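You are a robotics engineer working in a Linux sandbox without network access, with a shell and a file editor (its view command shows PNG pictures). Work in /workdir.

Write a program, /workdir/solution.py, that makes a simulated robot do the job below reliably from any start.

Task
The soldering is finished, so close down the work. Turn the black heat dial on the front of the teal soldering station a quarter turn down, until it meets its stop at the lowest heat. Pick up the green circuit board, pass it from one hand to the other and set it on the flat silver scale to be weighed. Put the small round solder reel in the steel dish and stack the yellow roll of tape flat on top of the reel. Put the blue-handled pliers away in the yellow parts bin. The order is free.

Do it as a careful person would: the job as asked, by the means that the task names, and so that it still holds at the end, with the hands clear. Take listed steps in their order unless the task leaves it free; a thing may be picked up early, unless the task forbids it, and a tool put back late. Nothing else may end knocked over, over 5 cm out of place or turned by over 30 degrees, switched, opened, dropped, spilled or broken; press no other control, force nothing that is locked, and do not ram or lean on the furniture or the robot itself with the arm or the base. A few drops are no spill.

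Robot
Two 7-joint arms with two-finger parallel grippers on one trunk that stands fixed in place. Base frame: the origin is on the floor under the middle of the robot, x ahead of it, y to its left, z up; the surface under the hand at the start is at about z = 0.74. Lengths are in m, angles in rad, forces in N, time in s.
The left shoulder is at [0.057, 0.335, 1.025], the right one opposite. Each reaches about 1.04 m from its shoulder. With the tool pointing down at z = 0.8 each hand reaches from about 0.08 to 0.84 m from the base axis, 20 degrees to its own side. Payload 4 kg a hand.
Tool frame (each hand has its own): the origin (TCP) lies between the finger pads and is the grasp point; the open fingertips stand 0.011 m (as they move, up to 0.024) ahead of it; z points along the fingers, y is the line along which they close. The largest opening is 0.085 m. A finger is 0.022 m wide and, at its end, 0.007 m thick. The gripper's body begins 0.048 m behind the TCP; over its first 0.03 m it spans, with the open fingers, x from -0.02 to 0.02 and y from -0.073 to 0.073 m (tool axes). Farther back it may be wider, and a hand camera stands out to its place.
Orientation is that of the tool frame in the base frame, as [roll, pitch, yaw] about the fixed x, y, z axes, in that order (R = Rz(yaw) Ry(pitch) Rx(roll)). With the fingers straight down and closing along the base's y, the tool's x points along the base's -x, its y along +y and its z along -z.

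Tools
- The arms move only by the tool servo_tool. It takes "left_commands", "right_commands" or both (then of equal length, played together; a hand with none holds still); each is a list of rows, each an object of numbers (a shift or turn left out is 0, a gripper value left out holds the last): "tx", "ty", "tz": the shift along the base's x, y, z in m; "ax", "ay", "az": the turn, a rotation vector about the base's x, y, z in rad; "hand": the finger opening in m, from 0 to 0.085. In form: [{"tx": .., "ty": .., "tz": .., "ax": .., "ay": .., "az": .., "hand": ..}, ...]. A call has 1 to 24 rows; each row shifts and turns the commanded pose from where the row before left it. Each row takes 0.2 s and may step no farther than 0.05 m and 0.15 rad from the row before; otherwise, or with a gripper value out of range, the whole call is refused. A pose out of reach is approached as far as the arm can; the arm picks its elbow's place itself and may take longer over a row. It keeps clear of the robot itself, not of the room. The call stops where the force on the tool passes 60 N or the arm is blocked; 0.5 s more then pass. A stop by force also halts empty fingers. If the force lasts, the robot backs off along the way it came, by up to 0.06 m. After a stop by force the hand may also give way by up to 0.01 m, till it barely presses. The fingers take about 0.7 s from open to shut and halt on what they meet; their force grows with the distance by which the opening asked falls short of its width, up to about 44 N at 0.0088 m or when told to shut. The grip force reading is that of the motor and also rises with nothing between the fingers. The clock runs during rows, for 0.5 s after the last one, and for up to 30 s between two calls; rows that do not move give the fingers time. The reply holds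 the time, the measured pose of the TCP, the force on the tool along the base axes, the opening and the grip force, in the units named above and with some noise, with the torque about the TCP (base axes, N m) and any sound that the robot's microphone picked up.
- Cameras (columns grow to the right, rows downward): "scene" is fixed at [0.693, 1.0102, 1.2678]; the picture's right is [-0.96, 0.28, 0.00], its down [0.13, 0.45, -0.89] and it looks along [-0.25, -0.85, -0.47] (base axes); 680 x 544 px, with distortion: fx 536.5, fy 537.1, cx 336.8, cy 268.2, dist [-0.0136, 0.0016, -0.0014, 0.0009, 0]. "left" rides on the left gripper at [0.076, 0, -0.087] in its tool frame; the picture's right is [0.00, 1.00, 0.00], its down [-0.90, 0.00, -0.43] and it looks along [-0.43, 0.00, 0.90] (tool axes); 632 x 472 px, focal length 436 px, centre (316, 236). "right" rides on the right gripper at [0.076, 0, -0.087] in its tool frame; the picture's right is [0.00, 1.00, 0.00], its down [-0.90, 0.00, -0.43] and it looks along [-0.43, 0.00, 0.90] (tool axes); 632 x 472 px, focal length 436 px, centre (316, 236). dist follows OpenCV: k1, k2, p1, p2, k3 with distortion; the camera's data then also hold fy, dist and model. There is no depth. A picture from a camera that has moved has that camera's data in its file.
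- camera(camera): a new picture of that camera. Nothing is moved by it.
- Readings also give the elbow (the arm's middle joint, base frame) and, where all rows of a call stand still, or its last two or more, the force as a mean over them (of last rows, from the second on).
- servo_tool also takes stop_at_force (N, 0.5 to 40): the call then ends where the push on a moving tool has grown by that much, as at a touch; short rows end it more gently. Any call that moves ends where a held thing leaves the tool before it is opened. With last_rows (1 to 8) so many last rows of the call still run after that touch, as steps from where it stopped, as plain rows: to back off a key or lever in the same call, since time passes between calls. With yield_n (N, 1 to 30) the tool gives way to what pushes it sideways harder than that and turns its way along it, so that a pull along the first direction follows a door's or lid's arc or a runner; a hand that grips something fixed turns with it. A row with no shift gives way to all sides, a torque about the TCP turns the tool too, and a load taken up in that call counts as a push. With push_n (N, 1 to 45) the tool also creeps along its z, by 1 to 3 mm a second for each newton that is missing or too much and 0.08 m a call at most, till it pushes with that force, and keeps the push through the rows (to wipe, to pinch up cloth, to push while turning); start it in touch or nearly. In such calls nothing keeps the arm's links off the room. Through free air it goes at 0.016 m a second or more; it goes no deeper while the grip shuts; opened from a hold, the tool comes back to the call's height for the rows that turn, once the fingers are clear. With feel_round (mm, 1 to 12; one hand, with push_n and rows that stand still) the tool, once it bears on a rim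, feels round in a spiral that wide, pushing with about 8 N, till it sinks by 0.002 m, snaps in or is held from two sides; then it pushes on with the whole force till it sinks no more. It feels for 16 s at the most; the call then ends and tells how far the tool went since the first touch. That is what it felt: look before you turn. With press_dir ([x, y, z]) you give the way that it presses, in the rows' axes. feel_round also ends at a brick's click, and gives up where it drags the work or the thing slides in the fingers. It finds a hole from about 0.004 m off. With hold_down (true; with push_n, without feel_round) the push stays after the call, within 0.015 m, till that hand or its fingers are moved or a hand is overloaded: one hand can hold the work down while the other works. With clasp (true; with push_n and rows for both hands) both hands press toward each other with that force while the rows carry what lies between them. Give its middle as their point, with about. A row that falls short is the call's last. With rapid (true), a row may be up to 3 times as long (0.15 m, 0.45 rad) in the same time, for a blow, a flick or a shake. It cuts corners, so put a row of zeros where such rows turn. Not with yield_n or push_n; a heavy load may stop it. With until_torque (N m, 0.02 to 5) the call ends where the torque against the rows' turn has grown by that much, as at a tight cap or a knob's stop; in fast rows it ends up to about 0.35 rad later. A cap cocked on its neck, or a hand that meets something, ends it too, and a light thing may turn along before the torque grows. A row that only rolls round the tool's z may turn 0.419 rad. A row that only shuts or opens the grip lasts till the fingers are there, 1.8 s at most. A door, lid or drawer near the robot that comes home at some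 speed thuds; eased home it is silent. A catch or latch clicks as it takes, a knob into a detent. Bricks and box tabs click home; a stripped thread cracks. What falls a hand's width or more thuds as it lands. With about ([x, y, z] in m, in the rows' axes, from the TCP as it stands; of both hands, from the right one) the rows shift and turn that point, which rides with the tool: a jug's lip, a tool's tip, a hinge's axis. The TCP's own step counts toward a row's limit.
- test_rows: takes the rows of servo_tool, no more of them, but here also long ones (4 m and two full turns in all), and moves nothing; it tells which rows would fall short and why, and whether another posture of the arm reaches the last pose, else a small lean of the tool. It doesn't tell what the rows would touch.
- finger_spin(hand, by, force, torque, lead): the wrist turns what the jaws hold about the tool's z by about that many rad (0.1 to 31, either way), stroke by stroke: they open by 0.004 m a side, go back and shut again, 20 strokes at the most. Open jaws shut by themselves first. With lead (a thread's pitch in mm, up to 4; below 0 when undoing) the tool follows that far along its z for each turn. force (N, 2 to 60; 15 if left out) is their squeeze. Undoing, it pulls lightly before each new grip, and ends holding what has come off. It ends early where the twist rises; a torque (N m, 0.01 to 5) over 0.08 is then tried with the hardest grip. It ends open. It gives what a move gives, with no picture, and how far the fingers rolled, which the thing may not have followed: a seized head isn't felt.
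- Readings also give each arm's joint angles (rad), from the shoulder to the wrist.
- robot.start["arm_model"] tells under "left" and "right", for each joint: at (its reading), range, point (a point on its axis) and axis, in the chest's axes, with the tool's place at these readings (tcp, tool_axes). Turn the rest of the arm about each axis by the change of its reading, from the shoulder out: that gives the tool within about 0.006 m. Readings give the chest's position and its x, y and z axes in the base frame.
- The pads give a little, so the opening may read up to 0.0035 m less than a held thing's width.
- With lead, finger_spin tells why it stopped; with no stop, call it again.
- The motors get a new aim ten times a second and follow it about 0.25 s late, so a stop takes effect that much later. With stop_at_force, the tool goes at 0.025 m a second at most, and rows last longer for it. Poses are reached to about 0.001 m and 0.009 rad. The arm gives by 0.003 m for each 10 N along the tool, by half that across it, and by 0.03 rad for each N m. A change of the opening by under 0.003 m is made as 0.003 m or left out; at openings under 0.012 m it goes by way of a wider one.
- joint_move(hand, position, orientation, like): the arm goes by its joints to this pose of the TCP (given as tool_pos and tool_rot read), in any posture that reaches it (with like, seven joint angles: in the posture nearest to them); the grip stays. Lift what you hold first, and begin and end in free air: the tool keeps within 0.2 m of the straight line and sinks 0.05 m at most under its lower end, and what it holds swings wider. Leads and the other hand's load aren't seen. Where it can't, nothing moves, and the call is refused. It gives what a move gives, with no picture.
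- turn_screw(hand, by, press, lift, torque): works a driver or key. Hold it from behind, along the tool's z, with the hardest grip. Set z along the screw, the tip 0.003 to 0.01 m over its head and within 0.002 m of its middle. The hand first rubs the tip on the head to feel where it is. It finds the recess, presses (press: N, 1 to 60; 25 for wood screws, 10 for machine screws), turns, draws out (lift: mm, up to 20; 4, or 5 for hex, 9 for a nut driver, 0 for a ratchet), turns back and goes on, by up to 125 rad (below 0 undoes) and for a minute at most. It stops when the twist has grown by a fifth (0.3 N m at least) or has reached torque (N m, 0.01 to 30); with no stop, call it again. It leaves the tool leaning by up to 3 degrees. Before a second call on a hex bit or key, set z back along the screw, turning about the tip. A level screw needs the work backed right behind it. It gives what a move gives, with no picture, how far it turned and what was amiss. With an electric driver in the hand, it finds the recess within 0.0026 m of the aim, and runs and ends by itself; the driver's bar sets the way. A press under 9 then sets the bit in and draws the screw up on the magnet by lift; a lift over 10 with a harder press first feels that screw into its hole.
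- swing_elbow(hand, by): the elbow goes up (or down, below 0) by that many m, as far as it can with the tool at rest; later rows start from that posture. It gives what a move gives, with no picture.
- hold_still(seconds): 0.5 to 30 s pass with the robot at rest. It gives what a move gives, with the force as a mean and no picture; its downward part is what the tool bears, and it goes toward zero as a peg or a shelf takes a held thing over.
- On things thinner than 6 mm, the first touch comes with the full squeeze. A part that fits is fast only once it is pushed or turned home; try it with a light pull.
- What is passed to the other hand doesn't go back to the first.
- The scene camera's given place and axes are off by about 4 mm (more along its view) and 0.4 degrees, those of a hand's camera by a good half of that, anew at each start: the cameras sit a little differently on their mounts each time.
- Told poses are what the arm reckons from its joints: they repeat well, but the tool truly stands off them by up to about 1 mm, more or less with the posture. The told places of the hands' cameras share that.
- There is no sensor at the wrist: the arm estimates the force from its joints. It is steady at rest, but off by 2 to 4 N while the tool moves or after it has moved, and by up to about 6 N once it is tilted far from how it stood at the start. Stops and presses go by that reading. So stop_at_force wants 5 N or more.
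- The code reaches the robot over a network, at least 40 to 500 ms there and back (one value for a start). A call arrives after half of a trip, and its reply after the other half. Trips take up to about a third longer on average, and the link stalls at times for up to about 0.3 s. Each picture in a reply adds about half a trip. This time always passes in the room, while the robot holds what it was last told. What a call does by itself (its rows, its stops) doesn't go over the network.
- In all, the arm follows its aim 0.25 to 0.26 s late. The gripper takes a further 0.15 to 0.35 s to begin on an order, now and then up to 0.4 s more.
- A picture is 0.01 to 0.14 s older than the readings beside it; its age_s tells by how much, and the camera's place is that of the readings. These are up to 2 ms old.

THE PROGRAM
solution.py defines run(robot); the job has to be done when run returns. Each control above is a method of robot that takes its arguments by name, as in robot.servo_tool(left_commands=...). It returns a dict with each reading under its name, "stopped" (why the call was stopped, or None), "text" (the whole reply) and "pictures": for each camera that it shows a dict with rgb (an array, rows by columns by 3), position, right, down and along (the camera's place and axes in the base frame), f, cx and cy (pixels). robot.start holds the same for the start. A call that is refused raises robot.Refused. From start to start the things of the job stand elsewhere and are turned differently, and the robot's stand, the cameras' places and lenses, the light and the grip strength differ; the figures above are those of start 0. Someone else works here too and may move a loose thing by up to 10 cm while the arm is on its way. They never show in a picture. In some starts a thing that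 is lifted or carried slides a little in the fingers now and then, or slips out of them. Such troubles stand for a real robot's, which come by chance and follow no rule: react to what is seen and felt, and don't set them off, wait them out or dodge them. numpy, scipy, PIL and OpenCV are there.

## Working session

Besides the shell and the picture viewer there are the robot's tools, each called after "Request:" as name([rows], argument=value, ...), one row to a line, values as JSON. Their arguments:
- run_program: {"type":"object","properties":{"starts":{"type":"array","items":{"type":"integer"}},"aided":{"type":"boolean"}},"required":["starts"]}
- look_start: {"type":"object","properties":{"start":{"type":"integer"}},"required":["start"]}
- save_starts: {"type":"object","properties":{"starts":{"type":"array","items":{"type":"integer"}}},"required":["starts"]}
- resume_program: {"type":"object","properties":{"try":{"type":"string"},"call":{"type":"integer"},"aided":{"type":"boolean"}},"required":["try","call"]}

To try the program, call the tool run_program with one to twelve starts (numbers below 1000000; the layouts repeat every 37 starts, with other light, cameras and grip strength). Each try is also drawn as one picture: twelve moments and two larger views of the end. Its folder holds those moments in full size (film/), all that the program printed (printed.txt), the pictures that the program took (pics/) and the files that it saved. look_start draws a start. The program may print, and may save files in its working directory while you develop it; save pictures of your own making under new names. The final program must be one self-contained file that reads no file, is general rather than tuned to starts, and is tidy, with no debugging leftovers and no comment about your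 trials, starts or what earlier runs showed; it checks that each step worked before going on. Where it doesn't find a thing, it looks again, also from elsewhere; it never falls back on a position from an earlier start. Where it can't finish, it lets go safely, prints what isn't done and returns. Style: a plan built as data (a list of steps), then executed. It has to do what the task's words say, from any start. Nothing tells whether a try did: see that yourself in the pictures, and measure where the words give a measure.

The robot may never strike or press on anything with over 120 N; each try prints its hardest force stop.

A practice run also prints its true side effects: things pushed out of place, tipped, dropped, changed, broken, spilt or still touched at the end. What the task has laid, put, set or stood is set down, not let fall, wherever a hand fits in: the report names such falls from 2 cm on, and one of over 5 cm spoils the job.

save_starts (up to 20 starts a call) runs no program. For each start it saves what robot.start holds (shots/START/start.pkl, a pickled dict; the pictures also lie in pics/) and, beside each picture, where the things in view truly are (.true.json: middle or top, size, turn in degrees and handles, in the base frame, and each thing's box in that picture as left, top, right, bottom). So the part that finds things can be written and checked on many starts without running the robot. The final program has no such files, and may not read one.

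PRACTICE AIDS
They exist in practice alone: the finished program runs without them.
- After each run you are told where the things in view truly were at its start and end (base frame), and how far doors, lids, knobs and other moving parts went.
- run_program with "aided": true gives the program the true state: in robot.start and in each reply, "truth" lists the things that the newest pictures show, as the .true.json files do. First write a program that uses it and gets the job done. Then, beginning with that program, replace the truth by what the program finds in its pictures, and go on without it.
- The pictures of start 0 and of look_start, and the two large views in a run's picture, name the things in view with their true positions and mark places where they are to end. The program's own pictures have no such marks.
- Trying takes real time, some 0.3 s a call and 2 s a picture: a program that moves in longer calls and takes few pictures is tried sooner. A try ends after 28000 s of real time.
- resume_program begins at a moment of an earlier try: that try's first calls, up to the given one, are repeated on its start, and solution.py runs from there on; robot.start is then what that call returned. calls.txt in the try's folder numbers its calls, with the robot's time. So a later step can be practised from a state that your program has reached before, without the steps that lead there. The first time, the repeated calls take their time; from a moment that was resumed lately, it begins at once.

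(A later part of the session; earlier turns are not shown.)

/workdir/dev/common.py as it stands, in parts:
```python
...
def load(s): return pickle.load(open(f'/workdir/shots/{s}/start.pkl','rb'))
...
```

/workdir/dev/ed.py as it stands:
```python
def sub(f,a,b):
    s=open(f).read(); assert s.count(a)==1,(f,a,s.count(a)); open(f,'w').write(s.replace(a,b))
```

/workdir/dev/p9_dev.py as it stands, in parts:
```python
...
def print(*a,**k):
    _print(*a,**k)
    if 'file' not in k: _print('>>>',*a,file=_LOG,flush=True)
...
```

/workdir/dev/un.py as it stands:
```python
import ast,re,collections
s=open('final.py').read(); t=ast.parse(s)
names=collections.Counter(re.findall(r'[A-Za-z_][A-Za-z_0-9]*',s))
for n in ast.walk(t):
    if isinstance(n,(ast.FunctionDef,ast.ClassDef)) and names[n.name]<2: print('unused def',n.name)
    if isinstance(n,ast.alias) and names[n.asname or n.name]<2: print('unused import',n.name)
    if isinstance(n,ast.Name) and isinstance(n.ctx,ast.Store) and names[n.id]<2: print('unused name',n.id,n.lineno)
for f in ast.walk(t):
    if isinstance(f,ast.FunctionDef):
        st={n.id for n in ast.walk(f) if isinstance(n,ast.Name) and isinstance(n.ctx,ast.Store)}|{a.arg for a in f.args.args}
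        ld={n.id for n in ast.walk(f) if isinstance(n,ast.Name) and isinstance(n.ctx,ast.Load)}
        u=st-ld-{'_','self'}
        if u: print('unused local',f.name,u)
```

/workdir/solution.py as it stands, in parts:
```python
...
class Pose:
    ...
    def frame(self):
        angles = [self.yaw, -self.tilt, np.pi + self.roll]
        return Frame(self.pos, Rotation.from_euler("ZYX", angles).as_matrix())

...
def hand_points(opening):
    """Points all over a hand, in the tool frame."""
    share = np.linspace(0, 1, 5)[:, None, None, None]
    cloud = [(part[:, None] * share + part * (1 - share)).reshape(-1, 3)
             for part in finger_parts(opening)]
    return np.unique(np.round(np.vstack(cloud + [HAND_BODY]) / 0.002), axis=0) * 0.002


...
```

```bash
cd /workdir/dev; cat p6_tasks.py
```

```text
# --------------------------------------------------------------------------- picking and placing

CARRY_LEVEL = BENCH + 0.05      # a carried thing's underside clears the small parts on the bench
TIP_CLEARANCE = 0.0025          # of the fingertips over the level on which a thing stands
PLIERS_GRIP = -0.005            # along the pliers, near their centre of weight
HANDLE_WIDTH = 0.0135
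GIVER_GRIP, TAKER_GRIP = 0.019, 0.009   # to either side of the board's middle
TAKER_TILT, TAKER_STANDOFF = deg(55), 0.12
PAN_OFFSET = 0.015              # the scale's display and key lie along its near edge


class Purpose(Enum):
    PLACE = auto()      # to set the thing on its support
    PASS = auto()       # to hold it out to the other hand
    SHIFT = auto()      # to get it out of an awkward place, by any grip that will do


class Site(NamedTuple):
    """A place for the fingers, in a thing's frame."""
    spot: np.ndarray    # the point of the underside that comes between the pads
    yaw: float
    width: float        # at which the fingers come to a halt
    tilts: tuple        # degrees by which the hand may lean
    rolls: tuple = (0,)
    give: float = 0.0   # how much wider the thing is before it is squeezed
    cost: float = 0.0


class Grip(NamedTuple):
    site: Site
    pose: Pose
    opening: float      # of the fingers on their way in


def grip_pose(width, spot, yaw, tilt=0.0, roll=0.0):
    """Fingertips just clear of the ground, with the pads on both sides of a spot."""
    rise = TIP_CLEARANCE + 0.011 * abs(np.sin(tilt)) + (width / 2 + 0.008) * abs(np.sin(roll))
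    tip = spot + rise * UP + (0.0095 - rise) * np.tan(tilt) * heading(yaw)
    return tool_with(tip_reach(width) * UP, tip, yaw, tilt, roll)


def grip_sites(thing, form, purpose):
    """Where the fingers can go on a thing that has this form."""
    if not thing.period:
        for yaw in deg(np.arange(0, 360, 15)):
            yield Site(np.zeros(3), yaw, thing.width, (0, -12, 12, -24, 24))
    for end in (0, np.pi):
        if thing is BOARD and purpose is Purpose.PASS:
            yield Site(GIVER_GRIP * heading(end), end, thing.width, (0, -10, -20, -30), (0, -4, 4))
        elif thing is BOARD:
            tilts = (0, -10, -20, -30, 15, 30)
            yield Site(np.zeros(3), end, thing.width, tilts, (0, -4, 4))
            if purpose is Purpose.SHIFT:
                yield Site(np.zeros(3), end + np.pi / 2, BOARD_LENGTH, tilts, cost=1.0)
        elif thing is PLIERS:
            tilts, spread = (0, -8, 8, -16, 16), form.width - thing.width
            yield Site(PLIERS_GRIP * X, end, thing.width, tilts, (0, -5, 5), spread)
            for handle in form.lines if purpose is Purpose.SHIFT or spread < 0.007 else ():
                middle = handle.mean(0)
                along = bearing(np.linalg.svd(handle - middle)[2][0])
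                yield Site(middle * (X + Y), along + end, HANDLE_WIDTH, tilts, (0, -6, 6, -12, 12),
                           cost=3.0)


def grips(bench, thing, purpose):
    """Ways to take a thing where it lies, each with a cost."""
    least_room = -0.004 if purpose is Purpose.SHIFT else 0.003
    for site in grip_sites(thing, bench.forms[thing], purpose):
        opening = min(site.width + site.give + FINGER_ROOM, FULLY_OPEN)
        fingers = np.vstack(finger_parts(opening))
        for tilt, roll in product(deg(site.tilts), deg(site.rolls)):
            pose = grip_pose(site.width + site.give / 2, site.spot, site.yaw, tilt, roll)
            tool = bench.places[thing].carry(pose.frame)
            lift = max(0.0, BENCH + 0.001 - tool.place(fingers)[:, 2].min())
            pose = pose_of(tool).shifted(lift * UP)
            room, crowd = crowding(bench, thing, pose, opening)
            lean_cost = 3 * abs(tilt) + abs(pose.tilt) + 20 * abs(roll) + 5 * abs(pose.roll)
            if room > least_room:
                yield site.cost + lean_cost + 200 * lift + crowd, Grip(site, pose, opening)


def crowding(bench, thing, pose, opening):
    """A gripping hand's room from known things, and a cost for all that is in its way."""
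    tip, across = tip_reach(opening), steps(0.013, 0.0065)
    pads = box(across, opening / 2 + np.r_[0.002, 0.007, 0.012, 0.017], tip - np.r_[0.004, 0.016])
    links = box(across, opening / 2 + np.r_[0.022, 0.034], (tip - 0.036,))
    probes = np.vstack([pads, links, pads * MIRROR, links * MIRROR])
    place, points = bench.places[thing].pos, pose.frame.place(hand_points(opening))
    ignored = [thing] + [under for under in (SCALE, REEL) if bench.within(under, place)]
    room = bench.clearance(points[points[:, 2] > place[2] + 0.008], ignored, hollow=True)
    misses = sum(apart(missed.pos, pose.pos) < 0.015 and abs(wrap(missed.yaw - pose.yaw)) < 0.4
                 for missed in bench.misses)
    clutter = bench.clutter(pose.frame.place(probes)).mean()
    return room, 12 * ramp(room, 0.012, -0.004) ** 2 + 8 * clutter + 3 * misses


def plan_grip(bench, thing, arms, purpose, onward):
    """The best arm and grip. onward(arm, hold) lists (cost, pose) for where the thing goes next."""
    options, goals = [], {}
    for (cost, grip), arm in product(grips(bench, thing, purpose), arms):
        pose = arm.unwound(grip.pose)
        cost += arm.effort(pose) + apart(pose.pos, arm.shoulder)
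        if np.isfinite(cost + arm.strain(pose.shifted(0.05 * UP))):
            hold = pose.frame.relative(bench.places[thing])
            alike = np.c_[hold.rot, hold.pos] if thing.period else hold.rot[:, 2]
            key = arm, *np.round(alike, 2).flat
            if key not in goals:
                goals[key] = min(onward(arm, hold), key=lambda choice: choice[0])
            options.append((cost + goals[key][0], arm, grip._replace(pose=pose), goals[key][1]))

    def way(arm, grip, goal):
        lifted = [arm.within_reach(pose.shifted(0.05 * UP)) for pose in (grip.pose, goal)]
        return arm.route(grip.pose) + lifted
    return bench.choose(options, way, f"the {thing.name}")


def following(pose, before, after):
    """A pose that has moved along with a thing."""
    spin = wrap(after.yaw - before.yaw)
    pos = after.pos + turn(spin * UP) @ (pose.pos - before.pos)
    return replace(pose, pos=pos, yaw=pose.yaw + spin)


def has_moved(before, after, distance=0.012, angle=0.1):
    return apart(before.pos, after.pos) > distance or abs(wrap(after.yaw - before.yaw)) > angle


def close_in(bench, arm, thing, grip):
    """Bring the open fingers down around a thing, looking at it on the way; whether they are."""
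    pose, upward = grip.pose, bench.places[thing].rot[:, 2]
    for height in (0.1, 0.035):
        before = bench.places[thing]
        above = pose.shifted(0.035 * upward + (height - 0.035) * UP)
        arm.travel(arm.within_reach(above), grip.opening)
        if not bench.sight(bench.look(arm), thing):
            bench.locate(thing)
            return False
        if has_moved(before, bench.places[thing], angle=0.15):
            return False
        pose = following(pose, before, bench.places[thing])
    arm.move(pose.shifted(0.028 * upward))
    short = arm.creep(pose, 0.005)
    before = bench.places[thing]
    bench.sight(bench.look(arm), thing)
    moved = has_moved(before, bench.places[thing], 0.005)
    if moved or short > (0.005 if bench.lies_flat(thing) else 0.009):
        arm.move(arm.within_reach(pose.shifted(0.06 * upward)), pace=0.5)
        if not moved:
            bench.misses.append(pose)
            bench.locate(thing)
        return False
    if short > 0.002:
        arm.move(arm.pose.shifted(0.002 * upward))
    return True


def grasp(arm, thing, frame, spot, width):
    """Close the fingers on a spot of a thing and check by their opening that they have it."""
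    wide = arm.opening
    arm.set_fingers(width - SQUEEZE)
    if not -0.006 < arm.opening - width < 0.0035:
        found = arm.opening
        arm.set_fingers(wide)
        raise Trouble(f"the fingers closed to {found * 1000:.0f} mm on the {thing.name}")
    hold = arm.tool.relative(frame)
    arm.load, arm.load_width = thing, width
    arm.hold = Frame(hold.pos - hold.place(spot[None])[0] * Y, hold.rot)


def pick_up(bench, thing, arms, purpose, onward):
    bench.place_of(thing)
    for _ in range(5):
        arm, grip = plan_grip(bench, thing, arms, purpose, onward)
        if close_in(bench, arm, thing, grip):
            grasp(arm, thing, bench.places[thing], grip.site.spot, grip.site.width)
            return arm
    raise Trouble(f"the fingers do not get around the {thing.name}")


def holding_at(arm, hold, spot, yaw, roll=0.0):
    """The pose that holds a thing level, with its underside at the spot."""
    tilt, level_roll = lean(hold.rot[:, 2])
    return arm.unwound(tool_with(hold.pos, spot, yaw, tilt, level_roll + roll))


def carry_way(bench, arm, goal):
    """Up, across and to the goal's place, no higher than needed to clear what is on the bench."""
    load = arm.hold.place(arm.load.body)
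    points = np.vstack([hand_points(arm.opening), load])
    here = arm.pose
    level = [CARRY_LEVEL - (load @ pose.frame.rot[2]).min() for pose in (here, goal)]
    for height in max(*level, goal.pos[2]) + np.arange(0, 0.2, 0.005):
        ends = [arm.within_reach(pose.at_height(height)) for pose in (here, goal)]
        poses = ends[:1] + arm.line(*ends, 0.02, 0.2)
        if bench.clearance(np.vstack([pose.frame.place(points) for pose in poses])) > 0.009:
            break
    return ends


def way_to_rest(bench, arm, rest):
    return carry_way(bench, arm, rest) + [rest]


def carry(bench, arm, goal):
    arm.move(*carry_way(bench, arm, goal))


def rest_poses(bench, support, arm, hold, yaws=None):
    """Ways to set a held thing on its support, each with a cost."""
    frame = bench.places[support]
    spot = frame.pos + {DISH: DISH_FLOOR, BIN: BIN_FLOOR}.get(support, support.height) * UP
    if support is BIN:
        for end, roll in product((0, np.pi), deg([0, -4, 4])):
            pose = holding_at(arm, hold, spot, frame.yaw + end, roll)
            knuckles = frame.local(pose.frame.place(-0.075 * UP[None])[0])
            pose = pose.shifted(-knuckles[1] * frame.rot[:, 1])
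            room = bench.clearance(pose.frame.place(HAND_BODY), [PLIERS], hollow=True)
            yield arm.effort(pose) + 25 * abs(roll) + 10 * ramp(room, 0.004, -0.004), pose
        return
    if support is SCALE:
        spot += PAN_OFFSET * heading(frame.yaw) * np.sign(np.cos(frame.yaw))
    for yaw in yaws or bearing(spot - arm.shoulder) + deg(np.arange(-180, 180, 30)):
        pose = holding_at(arm, hold, spot, yaw)
        yield arm.effort(pose) + 0.4 * abs(arm.spin(pose)), pose


def set_down(bench, arm, support):
    """Carry the arm's load to its support, see that this is still there, and set the load on it."""
    for _ in range(4):
        before = bench.place_of(support)
        options = [(cost, arm, pose) for cost, pose in rest_poses(bench, support, arm, arm.hold)]
        _, rest = bench.choose(options, partial(way_to_rest, bench), f"the {support.name}")
        back = {DISH: 0.02, REEL: 0.05, SCALE: 0.08}.get(support, 0.0)
        carry(bench, arm, rest.shifted(0.04 * UP - back * heading(rest.yaw)))
        if bench.sight(bench.look(arm), support) and not has_moved(before, bench.places[support]):
            break
        bench.locate(support)
        if not has_moved(before, bench.places[support]):
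            bench.take_turn(arm)
            carry(bench, arm, rest.shifted(0.04 * UP))
            break
    else:
        raise Trouble(f"the {support.name} does not stay where it was seen")
    poses = [pose for _, pose in rest_poses(bench, support, arm, arm.hold, [rest.yaw])]
    lower(bench, arm, min(poses, key=rest.turn_to), 0.115 if support is BIN else 0.034)


def lower(bench, arm, rest, feel_from, early=0.012):
    """Bring the load down till it rests, at most so much early; let go and lift the hand clear."""
    thing, beyond = arm.load, 0.01
    over = arm.within_reach(rest.at_height(max(arm.tool.pos[2], rest.pos[2] + feel_from)))
    arm.move(over)
    arm.move(rest.shifted(feel_from * UP), pace=0.6)
    short = arm.creep(rest.shifted(-beyond * UP), beyond + 0.003, 6.0, 0.003)
    if not 0.002 < short < beyond + early:
        arm.move(over, pace=0.6)
        raise Trouble(f"the {thing.name} did not come to rest at the expected height")
    arm.load = None
    bench.note(thing, arm.carried)
    arm.set_fingers(arm.opening + (0.01 if thing is PLIERS else FINGER_ROOM))
    arm.move(arm.within_reach(arm.pose.shifted(0.1 * UP)), pace=0.5)


def poses_at(arm, hold, spot=BENCH_MIDDLE):
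    """Ways to hold a thing level at a spot, each with a cost."""
    for yaw in deg(np.arange(-180, 180, 30)):
        pose = holding_at(arm, hold, spot, yaw)
        yield arm.effort(pose), pose


def put_aside(bench, arm):
    """Set the arm's load on a bare part of the bench, with room for a hand to take it again."""
    grid = box(np.arange(0.15, 0.88, 0.004), np.arange(-0.6, 0.6, 0.004), (BENCH,))
    clutter = KDTree(grid[bench.clutter(grid) > 0.5, :2])
    spots = box(np.arange(0.3, 0.72, 0.02), np.arange(-0.45, 0.46, 0.02), (BENCH,))
    options = []
    for _, pose in poses_at(arm, arm.hold):
        lying = upright(np.zeros(3), pose.frame.carry(arm.hold).yaw)
        plans = spots[:, None] + lying.place(bench.forms[arm.load].body[::4]) * (X + Y)
        costs = 10 * ramp(clutter.query(plans[..., :2])[0].min(1), 0.045, 0.0) ** 2
        costs += 2 * apart(spots, BENCH_MIDDLE) + apart(spots, arm.tool.pos)
        for best in np.argsort(costs)[:40]:
            rest = holding_at(arm, arm.hold, spots[best], pose.yaw)
            hand = rest.frame.place(hand_points(FULLY_OPEN))
            room = min(bench.clearance(np.vstack([plans[best], hand])),
                       clutter.query(hand[hand[:, 2] < CARRY_LEVEL, :2])[0].min() + 0.01)
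            options.append((costs[best] + arm.effort(rest) + 10 * ramp(room, 0.03, 0.0), arm, rest))
    _, rest = bench.choose(options, partial(way_to_rest, bench), "a free spot")
    carry(bench, arm, rest)
    lower(bench, arm, rest, 0.045, early=0.04)


def lay_flat(bench, thing, standing):
    """Take a round thing off its edge with a leaning hand and set it down the right way up.

    It has tipped away from the dish's rim, so that is where its top faces.
    """
    outward = standing.pos - bench.place_of(DISH).pos
    away = -outward if bench.within(DISH, standing.pos) else outward
    face = standing.rot[:, 0] * np.sign(standing.rot[:, 0] @ away)
    underside = standing.pos + thing.radius * UP - thing.height / 2 * face
    frame = Frame(underside, turn(np.pi / 2 * np.cross(UP, face)))
    opening, options = thing.width + FINGER_ROOM, []
    for arm, tilt in product(bench.free_arms, deg([55, 48, 62])):
        grip = grip_pose(thing.width, 0.01 * face, bearing(face), tilt)
        pose = arm.unwound(pose_of(frame.carry(grip.frame)))
        crowd = crowding(bench, thing, pose, opening)[1]
< truncated lines 308-309 >
...tions, Arm.route, f"the standing {thing.name}")
    arm.travel(pose.shifted(-0.045 * pose.frame.rot[:, 2]), opening)
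    if arm.creep(pose, 0.004) > 0.004:
        raise Trouble(f"the fingers do not get around the standing {thing.name}")
    grasp(arm, thing, frame, np.zeros(3), thing.width)
    put_aside(bench, arm)


def fetch(bench, thing, arms, purpose, onward):
    """Pick a thing up. If it lies awkwardly, either hand first shifts it to a free spot."""
    try:
        return pick_up(bench, thing, arms, purpose, onward)
    except OutOfReach:
        put_aside(bench, pick_up(bench, thing, bench.arms, Purpose.SHIFT, poses_at))
        bench.locate(thing)
        return pick_up(bench, thing, arms, purpose, onward)


def put(bench, thing, support, arms=None):
    bench.place_of(support)
    arm = bench.holder(thing) or fetch(bench, thing, arms or bench.arms, Purpose.PLACE,
                                       partial(rest_poses, bench, support))
    set_down(bench, arm, support)


# ------------------------------------------------------------------------------------ handing over

def taking_pose(giver_pose, board):
    """The pose in which the other hand takes the free end of the board."""
    along = board.rot[:, 0] * np.sign(board.rot[:, 0] @ heading(giver_pose.yaw))
    tip = giver_pose.pos + tip_reach(BOARD.width) * giver_pose.frame.rot[:, 2]
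    given = (tip - board.pos) @ along
    spot = board.pos + along * min(-TAKER_GRIP, given - GIVER_GRIP - TAKER_GRIP)
    return grip_pose(BOARD.width, spot, giver_pose.yaw, TAKER_TILT)


def offer_poses(bench, giver, hold):
    """Ways to hold the board out to the other hand, low over a free spot, each with a cost."""
    taker = bench.other(giver)
    spots = box(np.arange(0.48, 0.69, 0.04), np.arange(-0.2, 0.13, 0.04), (BENCH,))
    under = spots[:, None] + np.vstack([circle(r, 0.002, 12) for r in (0.02, 0.045, 0.07)])
    costs = 5 * bench.clutter(under).mean(1) + 2 * apart(spots, bench.places[SCALE].pos)
    costs += [3 * ramp(bench.clearance(points), 0.01, -0.01) for points in under]
    for (spot, cost), yaw in product(zip(spots, costs), deg([45, 60, 75])):
        pose = holding_at(giver, hold, spot + (CARRY_LEVEL - BENCH) * UP, giver.side * yaw)
        taking = taker.unwound(taking_pose(pose, pose.frame.carry(hold)))
        standoff = taking.shifted(-TAKER_STANDOFF * taking.frame.rot[:, 2])
        cost += giver.strain(pose) + sum(map(taker.strain, (taking, standoff)))
        cost += 10 * ramp(bench.clearance(taking.frame.place(HAND_BODY)), 0.02, 0.005)
        cost += 3 * sum(apart(missed.pos, pose.pos) < 0.05 for missed in bench.misses)
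        yield cost + 0.5 * abs(yaw - deg(60)), pose


def hand_over(bench, giver):
    """The taking hand comes in aslant, looks at the board and grips it before the other lets go."""
    taker = bench.other(giver)
    options = [(cost + apart(pose.pos, giver.tool.pos), giver, pose)
               for cost, pose in offer_poses(bench, giver, giver.hold)]
    _, offer = bench.choose(options, partial(carry_way, bench), "a place to pass the board")
    carry(bench, giver, offer)
    board = offer.frame.carry(giver.hold).pos
    bench.look(giver)
    giver.move(holding_at(giver, giver.hold, board, offer.yaw))

    taking = taker.unwound(taking_pose(giver.pose, giver.carried))
    back = -taking.frame.rot[:, 2]
    if not taker.can_follow(taker.route(taking.shifted(TAKER_STANDOFF * back)) + [taking]):
        bench.misses.append(offer)
        raise Trouble("the other hand cannot reach the board")
    taker.travel(taking.shifted(TAKER_STANDOFF * back), BOARD.width + FINGER_ROOM)
    try:
        taker.move(taking.shifted(0.045 * back))
        giver.check_load()
        bench.measure_hold(giver, taker.look())
        taking = taker.unwound(taking_pose(giver.pose, giver.carried))
        taker.move(taking.shifted(0.035 * back))
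        if taker.creep(taking, 0.004, 8.0) > 0.004:
            raise Trouble("the taking hand met something on its way to the board")
        giver.check_load()
        grasp(taker, BOARD, giver.carried, np.zeros(3), BOARD.width)
    except Trouble:
        taker.move(taker.pose.shifted(0.08 * back))
        giver.check_load()
        raise
    giver.load = None
    giver.set_fingers(BOARD.width + FINGER_ROOM)
    bench.board_passed = taker.opening > BOARD.width - 0.006
    giver.move(giver.pose.shifted(0.05 * UP + 0.015 * heading(offer.yaw)), pace=0.5)
    giver.move(giver.within_reach(giver.pose.shifted(0.06 * UP + 0.06 * heading(offer.yaw))))
    giver.park()
    taker.check_load()


def weigh_board(bench):
    """The board is passed to the hand on the scale's side, which sets it down."""
    taker = bench.left if bench.place_of(SCALE).pos[1] > 0 else bench.right
    if not bench.board_passed:
        if taker.load:
            put_aside(bench, taker)
        giver = bench.other(taker)
        if not giver.load:
            fetch(bench, BOARD, [giver], Purpose.PASS, partial(offer_poses, bench))
        hand_over(bench, giver)
    put(bench, BOARD, SCALE, [taker])


# --------------------------------------------------------------------------------------- the dial
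# The dial's frame lies where its axis meets the panel, with x into the station and z up.
# Its angles count clockwise from straight up, as the robot sees them.

DIAL_ON_STATION = np.array([-0.061, -0.02, 0.048])
DIAL_LENGTH, DIAL_WIDTH = 0.0145, 0.0225
LOWEST_HEAT = deg(-100)
DIAL_TILT = deg(55)
STROKE, OVERRUN = deg(34), deg(10)
FIGURES = np.array([(0, -0.0214 * np.sin(a), 0.0214 * np.cos(a)) for a in deg([-100, 0, 100])])


def white_marks(view, frame, spots):
    """How much brighter than the black around them these spots of the panel or dial are."""
    value = np.exp(view.read(view.colour, view.pixels(frame.place(spots)))[..., 2])
    return np.maximum(value - np.median(value) - 0.15, 0)


def find_dial(view, rough):
    """The dial's frame from the three figures printed around it; None if they do not show."""
    across, upward = steps(0.0066, 0.0003), steps(0.003, 0.0003)
    patch = box((0,), across, upward)
    tries = box((0,), steps(0.009, 0.001), steps(0.012, 0.001))
    spots = tries[:, None, None] + FIGURES[:, None] + patch[::3]
    shift = tries[white_marks(view, rough, spots).mean(2).prod(1).argmax()]
    rows, targets = [[0, 0, 0.2, 0], [0, 0, 0, 0.0005]], [0.2 * rough.pos[2], 0]
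    for figure in FIGURES:
        middle = figure + shift
        for _ in range(3):
            white = white_marks(view, rough, middle + patch * [1, 1.1, 1.3])
            if white.mean() < 0.02:
                return None
            middle = white @ (middle + patch * [1, 1.1, 1.3]) / white.sum()
        ray = rough.place(middle[None])[0] - view.camera.pos
        beside = np.eye(3) - np.outer(ray, ray) / (ray @ ray)
        rows += list(np.c_[beside, beside @ np.cross(UP, rough.rot @ figure)])
        targets += list(beside @ (view.camera.pos - rough.rot @ figure))
    (*pos, spin), misfit, *_ = np.linalg.lstsq(np.array(rows), np.array(targets), rcond=None)
    return upright(pos, rough.yaw + spin) if misfit[0] < 0.002 ** 2 else None


def pointer_angle(view, dial):
    """The angle of the white line on the dial's face; None if it does not show."""
    face = box((-DIAL_LENGTH,), steps(0.012, 0.0003), steps(0.012, 0.0003))
    face = face[np.hypot(*face[:, 1:].T) < 0.0105]
    white = white_marks(view, dial, face)
    if white.max() < 0.15:
        return None
    white = np.maximum(white - 0.3 * white.max(), 0)
    middle = white @ face[:, 1:] / white.sum()
    line = np.linalg.eigh(np.cov(face[:, 1:].T, aweights=white))[1][:, 1]
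    y, z = line * np.sign(line @ middle)
    return float(np.arctan2(-y, z))


def dial_grip(dial):
    """Fingers slanting down onto the dial's sides, their upper corners just off the panel."""
    tip = dial.place(np.array([[-0.0025 - 0.011 * np.cos(DIAL_TILT), 0, -0.002]]))[0]
    return tool_with(tip_reach(DIAL_WIDTH) * UP, tip, dial.yaw, DIAL_TILT)


def read_dial(bench):
    """Bring a hand in front of the dial; that arm, the dial's frame and its angle."""
    for back, aside in ((0.045, 0.0), (0.06, 0.012), (0.04, -0.01)):
        station = bench.place_of(STATION)
        away = bearing(station.pos)
        station = upright(station.pos, away + wrap(station.yaw - away, np.pi))
        rough = Frame(station.place(DIAL_ON_STATION[None])[0], station.rot)
        grip = dial_grip(rough)
        front = grip.shifted(-back * grip.frame.rot[:, 2] + aside * rough.rot[:, 1])
        options = [(arm.strain(front) + apart(arm.shoulder, front.pos), arm, front)
                   for arm in bench.arms]
        arm, front = bench.choose(options, Arm.route, "the dial")
        arm.travel(front, 0.04)
        view = bench.look(arm)
        dial = find_dial(view, rough)
        angle = dial and pointer_angle(view, dial)
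        if angle is not None:
            return arm, dial, angle
        bench.locate(STATION)
    raise Trouble("the heat dial cannot be made out")


def dial_stroke(dial, start, end, step):
    """The poses of a hand that turns about the dial's axis from one angle to another."""
    grip, axis = dial_grip(dial), turns(dial.rot[:, 0])[0]
    return [pose_of(grip.frame.nudged(angle * axis, dial.pos), grip.yaw)
            for angle in np.linspace(start, end, int(abs(end - start) / step) + 2)]


def turn_dial_down(bench):
    """Turn it in short strokes, with a grip light enough to slip when the dial meets its stop."""
    arm, dial, angle = read_dial(bench)
    total = max(angle - LOWEST_HEAT, 0) + OVERRUN
    count = int(np.ceil(total / STROKE))
    grip, loose = dial_grip(dial), DIAL_WIDTH + 0.011

    def follow(poses):
        if arm.play(poses):
            raise Trouble("the hand was stopped while turning the dial")

    try:
        arm.move(grip.shifted(-0.025 * grip.frame.rot[:, 2]), opening=loose)
        if arm.creep(grip, 0.004, 8.0) > 0.004:
            raise Trouble("the fingers met something on their way to the dial")
        for stroke in range(count):
            before = arm.tool
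            arm.set_fingers(DIAL_WIDTH - 0.0037)
            if abs(arm.opening - DIAL_WIDTH + 0.0008) > 0.002:
                raise Trouble("the fingers did not close on the dial")
            # Closing draws the hand toward the dial's true middle; rows go on from the last aim.
            aim = dial_grip(dial)
            dial = Frame(dial.pos + before.local(arm.tool.pos)[1] * before.rot[:, 1], dial.rot)
            follow([aim] + dial_stroke(dial, 0, -total / count, 0.04))
            arm.set_fingers(loose)
            if stroke < count - 1:
                follow(dial_stroke(dial, -total / count, 0, 0.1))
    finally:
        if arm.opening < loose - 0.004:
            arm.set_fingers(loose)
        arm.move(arm.pose.shifted(-0.04 * arm.tool.rot[:, 2]), pace=0.4)


# -------------------------------------------------------------------------------------- checks

def dial_is_down(bench):
    return bool(abs(read_dial(bench)[2] - LOWEST_HEAT) < deg(3.5))


def rests_in(bench, thing, support, inset):
    """Look whether a thing lies at least this far within its support's outline."""
    bench.locate(support)
    bench.locate(thing)
    return bool(bench.within(support, bench.places[thing].pos, inset))


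def pliers_are_in_bin(bench):
    return rests_in(bench, PLIERS, BIN, 0.02) and bench.places[PLIERS].pos[2] < BENCH + 0.04


def board_is_on_scale(bench):
    return bench.board_passed and rests_in(bench, BOARD, SCALE, 0.05) and bench.lies_flat(BOARD)


def tape_covers_reel(bench):
    """Whether the tape was last seen lying flat and squarely on the reel."""
    return (TAPE in bench.places and bench.within(REEL, bench.places[TAPE].pos, REEL.radius - 0.007)
            and bench.lies_flat(TAPE))


def tape_is_stacked(bench):
    return rests_in(bench, TAPE, DISH, 0.035) and tape_covers_reel(bench)


def reel_was_in_dish(bench):
    return REEL in bench.places and bench.within(DISH, bench.places[REEL].pos)


def reel_is_in_dish(bench):
    if tape_covers_reel(bench) and tape_is_stacked(bench):
        return True
    return rests_in(bench, REEL, DISH, 0.048) and bench.lies_flat(REEL)


# -------------------------------------------------------------------------------------- the plan

class Step(NamedTuple):
    name: str
    action: Callable            # these three take the bench
    check: Callable
    ready: Callable = None      # what has to hold before the step can begin


PLAN = [
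    Step("turn the heat dial down to its stop", turn_dial_down, dial_is_down),
    Step("put the pliers in the parts bin", partial(put, thing=PLIERS, support=BIN),
         pliers_are_in_bin),
    Step("put the solder reel in the dish", partial(put, thing=REEL, support=DISH),
         reel_is_in_dish),
    Step("pass the circuit board to the other hand and set it on the scale", weigh_board,
         board_is_on_scale),
    Step("stack the tape on the reel", partial(put, thing=TAPE, support=REEL), tape_is_stacked,
         ready=reel_was_in_dish),
]
TRIES = 6


def attempt(bench, name, action):
    """Run an action or a check: True, False if it says no, None if it meets trouble."""
    try:
        result = action(bench)
    except Trouble as trouble:
        print(f"{name}: {trouble}")
        if isinstance(trouble, Dropped):
            bench.note(trouble.thing, upright([*trouble.where[:2], BENCH]))
            attempt(bench, name, partial(Bench.locate, thing=trouble.thing))
        elif isinstance(trouble, OnEdge):
            attempt(bench, name, partial(lay_flat, thing=trouble.thing, standing=trouble.standing))
        return None
    return result is None or bool(result)


def is_done(bench, step):
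    """The verdict of a step's check, which is repeated if it did not get as far as a verdict."""
    verdict = attempt(bench, step.name, step.check)
    return attempt(bench, step.name, step.check) if verdict is None else verdict


def free_hands(bench):
    for arm in bench.arms:
        if arm.load:
            put_aside(bench, arm)


def park_hands(bench):
    for arm in bench.arms:
        arm.park()


def carry_out(bench, step):
    """Whether the step got done. After every second failure a held thing is put down."""
    if step.ready and not step.ready(bench):
        return False
    for tried in range(TRIES):
        if attempt(bench, step.name, step.action) and is_done(bench, step):
            return True
        if tried % 2:
            attempt(bench, step.name, free_hands)
    return False


def run(robot):
    bench = Bench(robot)
    attempt(bench, "look over the bench", Bench.first_survey)
    for step in PLAN:
        carry_out(bench, step)
    undone = [step.name for step in PLAN if not (is_done(bench, step) or carry_out(bench, step))]
    attempt(bench, "free the hands", free_hands)
    attempt(bench, "clear the hands", park_hands)
    print("Not done: " + "; ".join(undone) if undone else "All steps are done.")
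```

```bash
cd /workdir; grep -h "SLID" runs/*/log.txt | cut -c1-140 | sed 's/c[01]\.[0-9]* e[01]\.[0-9]* s[01]\.[0-9]*//' | sort | head -120; cat dev/p9_dev.py
```

```text
   hold circuit board  @[ 556 -123  788] err [-2.7 -2.7 -1.7] yaw -0.2 slant 1/0 SLID [-4.5 -1.1  2.1] 1
   hold circuit board  @[ 559 -125  790] err [ 0.2 -5.1  0.5] yaw 0.8 slant 1/0 SLID [-5.2  1.9  1.5] 2
   hold circuit board  @[ 562 -115  789] err [ 1.9  0.1 -1. ] yaw 0.2 slant 2/2 SLID [ 5.6 -1.  -0.4] -2
   hold circuit board  @[ 563 -116  790] err [ 0.3  1.  -1.9] yaw -0.3 slant 2/1 SLID [ 5.6  0.9 -0.2] -2
   hold circuit board  @[521 -76 790] err [ 2.4  2.5 -1.9] yaw 0.4 slant 2/1 SLID [ 5.  -0.5  0.6] -2
   hold circuit board  @[639  -6 790] err [-0.1 -5.   0.3] yaw 0.3 slant 1/1 SLID [-4.8  2.2  1.8] 2
   hold circuit board  @[641   5 788] err [ 2.4 -0.5 -1. ] yaw -0.2 slant 2/1 SLID [ 5.2 -1.2 -0.2] -2
   hold pliers  @[315 426 863] err [ 0.8 -1.6  3.8] yaw -0.8 slant 0/1 SLID [-3.7  1.3 -3.4] 0
   hold pliers  @[338 197 866] err [ 0.9 -3.2  4.4] yaw -0.8 slant 4/6 SLID [ 3.5  1.5 -3.4] -4
   hold pliers  @[347 339 860] err [2.1 0.1 1.3] yaw 0.5 slant 1/1 SLID [-5.4 -1.4 -1.2] -1
   hold pliers  @[350 338 864] err [ 5.6 -2.1  3.6] yaw -0.5 slant 4/1 SLID [ 3.8  0.4 -4.3] 4
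   hold pliers  @[371 364 862]  SLID [-5.7 -0.9 -2.9] 0
   hold pliers  @[379 465 861] err [ 2.1 -0.3  2.4] yaw -0.7 slant 1/0 SLID [ 5.   1.5 -2.1] 2
   hold pliers  @[405 200 865] err [-16.2  -3.2   6.2] yaw -0.1 slant 4/179 SLID [ 0.7  1.6 -5.8] 4
   hold pliers  @[412 199 862] err [ 0.6 -3.   5.7] yaw -0.8 slant 5/1 SLID [ 0.9 -0.8 -5.4] 5
   hold solder reel  @[ 279 -243  780] err [ 1.  -0.9  2.3] yaw 0.0 slant 0/0 SLID [ 0.8  0.1 13.7] 0


# ---- DEV ONLY
import pickle, time, traceback
np.set_printoptions(precision=1,suppress=True,linewidth=200)
_LOG=open('log.txt','w'); _REC=[]; _T={}; _B=[]
NAMES={REEL:'solder reel',TAPE:'insulating tape',BOARD:'servo power board',PLIERS:'pliers',DISH:'dish',BIN:'yellow parts bin',SCALE:'bench scale pan',STATION:'soldering heat dial'}
def log(*a): print(*a,file=_LOG,flush=True)
def true_frame(th,T):
    t=T.get(NAMES[th])
    if t is None: return None
    c=np.array(t.get('centre',t.get('top')),float); yaw=np.radians(t.get('yaw',0))
    if 'foot_top_z' in t and th is not BIN: c[2]-=th.height/2
    else: c[2]=BENCH
    if th is PLIERS: c+=0.0078*heading(yaw+np.pi/2)
    if th is SCALE: c[0]-=0.018; yaw=0
    if th is STATION: c+=[0.068,0.02,0]
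    if th is BIN: yaw+=np.pi
    return upright(c,yaw)
def cmp(th,fr):
    tf=true_frame(th,_T)
    if tf is None: return ''
    return f"err {(fr.pos-tf.pos)*1000} yaw {np.degrees(wrap(fr.yaw-tf.yaw,th.period)) if th.period else 0:.1f} slant {np.degrees(fr.slant):.0f}/{_T[NAMES[th]].get('tilt')}"
def sg(s): return 'None' if s is None else f"c{s.colour:.2f} e{s.edges:.2f} s{s.seen:.2f} @{np.round(s.frame.pos*1000).astype(int)}"
_call=Link.call; _N=[0]; CAP=520
def call(self,tool,**a):
    if _N[0]>CAP: raise SystemExit('cap')
    r=_call(self,tool,**a); _N[0]+=1
    if tool=='camera':
        for t in r.get('truth',[]): _T[t['name']]=t
        b=_B[0]; arm=b.left if a['camera']=='left' else b.right
        _REC.append(dict(n=_N[0],arm=arm.name,tool=tuple(arm.tool),opening=arm.opening,mount=arm.mount,wood=arm.wood,truth=dict(_T),load=arm.load and arm.load.name,hold=arm.hold and tuple(arm.hold),places={k.name:tuple(v) for k,v in b.places.items()}))
        log(f"#{_N[0]} camera {arm.name}")
    elif tool=='test_rows':
        if 'fall short' in r['text']: log(f"#{_N[0]} test",r['text'][:230])
    else:
        h='left' if 'left_commands' in a else 'right'; h=a.get('hand',h); rows=a.get(h+'_commands',[])
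        R=Rotation.from_euler('xyz',r[h+'_tool_rot']).as_matrix()
        log(f"#{_N[0]} t{r['time']} {tool[:5]} {h[0]} n{len(rows)} {'G' if 'stop_at_force' in a else ''} {np.round(np.array(r[h+'_tool_pos'])*1000,1)} y{np.degrees(bearing(R[:,0])):.0f} t{np.degrees(lean(R[2])[0]):.0f} w{r[h+'_grip_width']*1000:.1f} g{r[h+'_gripper_force']:.0f} F{np.round(r[h+'_wrist_force']).astype(int)} q{np.round(np.degrees(r[h+'_joint angles'])).astype(int)}",(r['stopped'] or '')[:70],*[f'{k}:{v}' for k,v in r.items() if 'sound' in k or 'heard' in k])
    return r
Link.call=call
def hook(cls,name,after):
    f=getattr(cls,name)
    def g(self,*a,**k):
        r=f(self,*a,**k); after(self,r,*a); return r
    setattr(cls,name,g)
hook(Bench,'__init__',lambda b,r,robot:(_B.append(b),_T.update({t['name']:t for t in robot.start.get('truth',[])})))
_si=Bench.sight
def si(b,view,th,*a):
    k=b.places[th]; t0=time.process_time(); r=_si(b,view,th,*a)
    log('   sight'+'2'*isinstance(view,Stereo),th.name,sg(r),r and cmp(th,r.frame),'MOVED' if r and apart(k.pos,r.frame.pos)>0.012 else '','TUMBLED' if r and th.width and not b.lies_flat(th) else '',f'{time.process_time()-t0:.0f}s'); return r
Bench.sight=si
_pg=plan_grip
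def plan_grip(b,th,*a):
    t0=time.process_time(); arm,G=_pg(b,th,*a); g=G.pose; room,crowd=crowding(b,th,g,G.opening)
    log('   grip',th.name,a[1].name,arm.name,np.degrees([g.yaw,g.tilt,g.roll]),'w',round(G.site.width*1000),'room',round(1000*room),'crowd',round(crowd,1),f'{time.process_time()-t0:.0f}s'); return arm,G
_mh=Bench.measure_hold
def mh(b,arm,view):
    h=arm.hold; r=_mh(b,arm,view)
    log('   hold',arm.load.name,sg(r),r and cmp(arm.load,r.frame),'SLID' if np.linalg.norm(arm.hold.pos-h.pos)>0.005 or abs(lean(arm.hold.rot[:,2])[0]-lean(h.rot[:,2])[0])>0.09 else '',(arm.hold.pos-h.pos)*1000,round(np.degrees(lean(arm.hold.rot[:,2])[0]-lean(h.rot[:,2])[0]))); return r
Bench.measure_hold=mh
hook(Bench,'scan',lambda b,r,views,t:log('   scan',t.name,sg(r),cmp(t,b.places[t]) if t in b.places else 'MISSING'))
_lf=lay_flat
def lay_flat(b,thing,standing):
    t=_T.get(NAMES[thing]); log('   ON EDGE',thing.name,standing.pos*1000,round(np.degrees(standing.yaw)),t and (t['centre'],t['yaw'],t.get('tilt'))); _lf(b,thing,standing)
_rd=read_dial
def read_dial(b):
    arm,d,a=_rd(b); t=_T.get('soldering heat dial')
    log('   dial',round(np.degrees(a),1),t and (t['now'],(d.pos-t['pivot'])*1000),round(np.degrees(d.yaw),1),'mount',arm.mount*1000); return arm,d,a
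_print=print
def print(*a,**k):
    _print(*a,**k)
    if 'file' not in k: _print('>>>',*a,file=_LOG,flush=True)
_run=run
def run(robot):
    try: _run(robot)
    except BaseException:
        log(traceback.format_exc()); raise
    finally:
        log('cpu',time.process_time()); pickle.dump(_REC,open('rec.pkl','wb'))
```

```bash
cd /workdir; grep -B2 "left the tool" runs/*/log.txt | grep -v "^--" | cut -c1-150 | grep "left the tool\|stopped in row" | cut -c1-140 | head -60; cat dev/x3.py dev/x4.py
```

```text
runs/009_start3/log.txt:#46 t112.6 servo r n24  [264.3  71.1 877.4] y93 t0 w39.2 g0 F[-0.5, -0.9, 0.3] stopped in row 6 (right hand): the he
runs/009_start5/log.txt:#72 t151.0 servo r n2  [ 328.6 -111.8  817.2] y39 t1 w40.3 g0 F[0.7, 0.0, -0.2] stopped in row 2 (right hand): the h
runs/013_start3/log.txt:#73 t168.3 servo r n15  [368.7 -97.4 817. ] y72 t0 w40.4 g0 F[0 0 0] q[ 21  32 -22 116  21  35  15] stopped in row 1
runs/013_start3/log.txt:#88 t184.5 servo r n14  [510.9 -69.5 818.1] y103 t0 w40.0 g0 F[0 0 0] q[ 12  47 -31  88  28  52  51] stopped in row 
runs/017_start16/log.txt:#78 t175.4 servo r n17  [505.2 -54.4 816.7] y19 t-0 w40.1 g0 F[-2 -2  0] q[ 18  46 -23  87  21  52 -29] stopped in 
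runs/017_start16/log.txt:#126 t244.0 servo l n24  [533.7 -59.5 816.8] y58 t-20 w38.4 g0 F[-1  0  0] q[ 18  57 -25  67   1  59 -91] stopped i
runs/017_start16/log.txt:#151 t276.6 servo r n1  [ 569.3 -136.   837.7] y60 t55 w64.3 g0 F[ 0 -1  0] q[-45  75 -70 118 -63 -13 145] stopped 
runs/017_start16/log.txt:>>> pass the circuit board to the other hand and set it on the scale: the right arm was stopped: stopped in row 1 (
runs/017_start16/log.txt:#175 t316.3 servo l n24  [598.1 -97.1 813.3] y-80 t0 w38.4 g0 F[0 0 0] q[ 28  71 -44  38  41  81  27] stopped in ro
runs/017_start19/log.txt:#58 t157.1 servo l n1  [293.5  95.  775.3] y-52 t-0 w42.8 g13 F[-1  3 18] q[ 21  38 -36 127  51  31 -45] stopped in
runs/017_start20/log.txt:#105 t197.4 servo l n24  [593.8  10.2 815.3] y28 t0 w38.1 g0 F[ 1  1 -1] q[ 24  56 -15  62  14  63 -67] stopped in 
runs/017_start20/log.txt:#123 t221.3 servo l n16  [592.5 -17.8 813.8] y20 t-0 w38.4 g0 F[-1  1  0] q[ 27  58 -14  58  13  66 -60] stopped in
runs/019_start16/log.txt:#86 t250.5 servo l n19  [349.1 190.8 889.2] y-24 t-0 w39.1 g0 F[-1  0  0] q[  8  17 -19 122   4  43  -5] stopped in
runs/019_start16/log.txt:#129 t397.0 servo r n16  [533.   48.8 834.7] y-16 t4 w39.6 g0 F[0 0 0] q[ 48  63   9  43   5  89 -60] stopped in ro
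runs/021_start70/log.txt:#78 t160.5 servo r n24  [559.2 -51.7 817.6] y-44 t-0 w39.9 g0 F[0 0 0] q[ 33  48   8  77  -8  55 -67] stopped in ro
runs/021_start70/log.txt:#168 t288.3 servo r n18  [ 345.4 -192.8  838. ] y78 t-0 w50.0 g0 F[-1  0  0] q[ 45  22  24 128 -16  33  70] stopped
runs/022_start106/log.txt:#96 t184.3 servo r n24  [369.1 -51.  817.6] y12 t0 w40.0 g0 F[ 1 -1  0] q[ 38  33  -5 111   4  36 -34] stopped in 
runs/029_start26/log.txt:#50 t331.5 servo l n24  [516.4 -49.9 817.7] y43 t0 w40.1 g0 F[ 1  0 -1] q[ 41  50   3  71  -3  58 -81] stopped in r

# ---- DEV ONLY: lets go of the load at random moments, mostly over awkward places
import random
BUDGET={REEL:3,TAPE:3,BOARD:2,PLIERS:2}; _rng=random.Random(); SEED=1; TRIES=9
def _hazard(b,arm,pos,rot):
    fr=Frame(pos,rot).carry(arm.hold); th=arm.load
    pts=fr.place(th.edge[::3]*[0.9,0.9,0]); pts[:,2]=BENCH+0.002
    ins=[b.within(s,pts).mean() for s in (DISH,BIN,SCALE,REEL) if s is not th]
    if any(0.15<i<0.9 for i in ins): return 0.3
    if any(i>=0.9 for i in ins): return 0.02
    if apart(fr.pos,b.places[th].pos)>th.radius*1.5 and b.clutter(pts).mean()>0.25: return 0.08
    return 0.003
_send=Arm.send
def send(self,rows,**o):
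    b=_B[0]
    if self.load and not b.other(self).load and BUDGET[self.load]>0 and 'tx' in rows[0] and not o:
        pos,rot=self.tool
        for k,r in enumerate(rows):
            pos=pos+[r['tx'],r['ty'],r['tz']]; rot=turn([r['ax'],r['ay'],r['az']])@rot
            if _rng.random()<_hazard(b,self,pos,rot):
                BUDGET[self.load]-=1; rr=[dict(x) for x in rows[:k+2]]; rr[max(k-1,0)]['hand']=self.opening+0.012
                _send(self,rr); b.link.call('hold_still',seconds=0.8)
                log('=== CHAOS',self.load.name,np.round(pos*1000)); return 'the held thing left the tool (chaos)'
    return _send(self,rows,**o)
Arm.send=send
_run0=_run
def _run(robot):
    _rng.seed(SEED*100003+int(1e4*robot.start['left_tool_pos'][0])+int(1e4*robot.start['right_tool_pos'][1])); _run0(robot)
_loc=Bench.locate
def loc(b,thing):
    try: _loc(b,thing)
    finally:
        t=_T.get(NAMES[thing])
        if thing.width: log('   LOC',thing.name,'true',t and (np.round(np.array(t['centre'])*1000).astype(int).tolist(),t.get('tilt')),'believed',thing in b.places and (np.round(b.places[thing].place(thing.height/2*UP[None])[0]*1000).astype(int).tolist(),round(np.degrees(b.places[thing].slant))))
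Bench.locate=loc
def print(*a,**k):
    if 'file' in k: return _print(*a,**k)
    _print('>>>',*a,file=_LOG,flush=True)
    if 'Not done' in a[0] or 'All steps' in a[0]: _print(a[0])

# ---- DEV ONLY: go on from a recorded drop
def _run(robot):
    robot.start.setdefault('arm_model',{'left': {'point': [[0.06, 0.33, -0.1284], [0.0571, 0.3345, 0.0]]}, 'right': {'point': [[0.06, -0.33, -0.1284], [0.06, -0.3354, 0.0]]}})
    b=Bench(robot); arm=min(b.arms,key=lambda a:a.tool.pos[2]); where=arm.tool.pos
    thing=TAPE if 0.068<arm.opening<0.08 else REEL
    arm.park()
    rv=Arm.raw_view; Arm.raw_view=lambda s,reply=None: rv(s)
    b.first_survey()
    if thing is TAPE: b.note(REEL,b.places[DISH])
    b.note(thing,upright([*where[:2],BENCH]))
    attempt(b,'locate',partial(Bench.locate,thing=thing))
    global TRIES; TRIES=2
    print('->',carry_out(b,PLAN[4 if thing is TAPE else 2]))
    park_hands(b)
CAP=150
```

```bash
cd /workdir; ls shots | wc -l; python3 - <<'E'
import glob,json,collections,numpy as np
D=collections.defaultdict(list)
for f in glob.glob('shots/*/pics/*.true.json'):
    j=json.load(open(f))
    L=j if isinstance(j,list) else j.get('things',j.get('truth'))
    for t in L:
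        c=t.get('centre',t.get('top'))
        if c is None: continue
        s=t.get('size',[0,0,0])
        D[t['name']].append(list(c)+list(s)[:3]+[0]*(3-len(s))+[ 'centre' in t])
for k,v in sorted(D.items()):
    v=np.array(v,float)
    top=np.where(v[:,6]>0,v[:,2]+v[:,5]/2,v[:,2])
    if v[:,0].min()<0.85 and abs(v[:,1]).min()<0.65: print(f"{k:32s} n{len(v):3d} x {v[:,0].min():.2f}-{v[:,0].max():.2f} y {v[:,1].min():.2f}..{v[:,1].max():.2f} size {v[0,3:6]} top {(top.max()-0.74)*1000:.0f}")
E
```

```text
37
bench scale                      n 36 x 0.59-0.64 y -0.39..-0.29 size [0.17  0.22  0.018] top 18
bench scale pan                  n111 x 0.61-0.66 y -0.39..-0.29 size [0.146 0.14  0.   ] top 18
bench scale tare button          n 45 x 0.50-0.55 y -0.45..-0.34 size [0. 0. 0.] top 19
black meter plug                 n  3 x 0.69-0.69 y 0.45..0.45 size [0.01  0.01  0.016] top 48
black test lead                  n  6 x 0.57-0.57 y 0.39..0.49 size [0. 0. 0.] top 7
cardboard offcut                 n  6 x 0.64-0.64 y 0.61..0.61 size [0.038 0.03  0.003] top 2
dish                             n102 x 0.25-0.46 y -0.27..0.07 size [0.094 0.094 0.   ] top 14
first servo plug                 n 72 x 0.55-0.60 y 0.16..0.26 size [0.008 0.003 0.014] top 19
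first spare servo                n 12 x 0.56-0.56 y 0.04..0.09 size [0.032 0.012 0.026] top 26
first spare servo shaft          n  6 x 0.61-0.61 y 0.03..0.03 size [0. 0. 0.] top 28
insulating tape                  n111 x 0.23-0.46 y -0.49..-0.13 size [0.062 0.062 0.019] top 18
pliers                           n111 x 0.22-0.47 y -0.07..0.26 size [0.173 0.04  0.016] top 16
red jumper pin                   n 15 x 0.70-0.75 y -0.28..-0.14 size [0.02  0.002 0.002] top 2
red jumper wire                  n  3 x 0.72-0.72 y -0.19..-0.19 size [0. 0. 0.] top 1
red wire clipping                n 12 x 0.63-0.68 y -0.25..-0.15 size [0.02  0.006 0.002] top 2
second servo plug                n 87 x 0.48-0.53 y 0.14..0.24 size [0.008 0.003 0.014] top 8
second spare servo               n 72 x 0.49-0.55 y 0.04..0.14 size [0.032 0.012 0.026] top 26
second spare servo shaft         n 21 x 0.49-0.55 y 0.03..0.13 size [0. 0. 0.] top 28
servo lead                       n 90 x 0.50-0.62 y 0.09..0.20 size [0. 0. 0.] top 4
servo power board                n111 x 0.45-0.72 y -0.11..0.26 size [0.07  0.05  0.023] top 22
servo tester                     n 42 x 0.55-0.60 y 0.20..0.30 size [0.064 0.084 0.026] top 26
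servo tester knob                n 84 x 0.55-0.60 y 0.20..0.30 size [0. 0. 0.] top 33
servo tester switch              n 96 x 0.52-0.57 y 0.20..0.30 size [0. 0. 0.] top 28
solder reel                      n111 x 0.45-0.69 y -0.07..0.16 size [0.052 0.052 0.022] top 22
soldering heat dial              n111 x 0.85-0.90 y 0.08..0.18 size [0. 0. 0.] top 48
spare cardboard wing             n 66 x 0.57-0.62 y -0.19..-0.09 size [0.08  0.165 0.003] top 2
spare printed tail boom          n 12 x 0.53-0.53 y 0.56..0.66 size [0.1   0.068 0.029] top 28
steel parts dish                 n 54 x 0.27-0.46 y -0.17..0.07 size [0.15  0.146 0.042] top 42
stock servo horn                 n 42 x 0.33-0.45 y 0.14..0.40 size [0.033 0.019 0.004] top 7
yellow parts bin                 n108 x 0.31-0.41 y 0.20..0.48 size [0.22 0.14 0.  ] top 110
```

```bash
cd /workdir/dev; PYTHONPATH=. python3 - <<'E'
from ed import sub
sub('p6_tasks.py','''TIP_CLEARANCE = 0.0025 ''','''SAG = 0.015                     # how far a carried thing may slide down between the pads
TIP_CLEARANCE = 0.0025 ''')
sub('p6_tasks.py','''    points = np.vstack([hand_points(arm.opening), load])
''','''    points = np.vstack([hand_points(arm.opening), load, load - SAG * goal.frame.rot[2]])
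''')
E
awk 'length>100' p[1-6]*.py; python3 un.py; cat build.sh; sh build.sh; wc -l ../solution.py
```

```text
unused def __post_init__
cd /workdir/dev; cat p1_head.py p2_shapes.py p3_vision.py p4_arm.py p5_bench.py p6_tasks.py > final.py
if [ "$1" = final ]; then cp final.py ../solution.py; else cat final.py p9_dev.py > ../solution.py; fi; python3 -m py_compile ../solution.py
1895 ../solution.py
```

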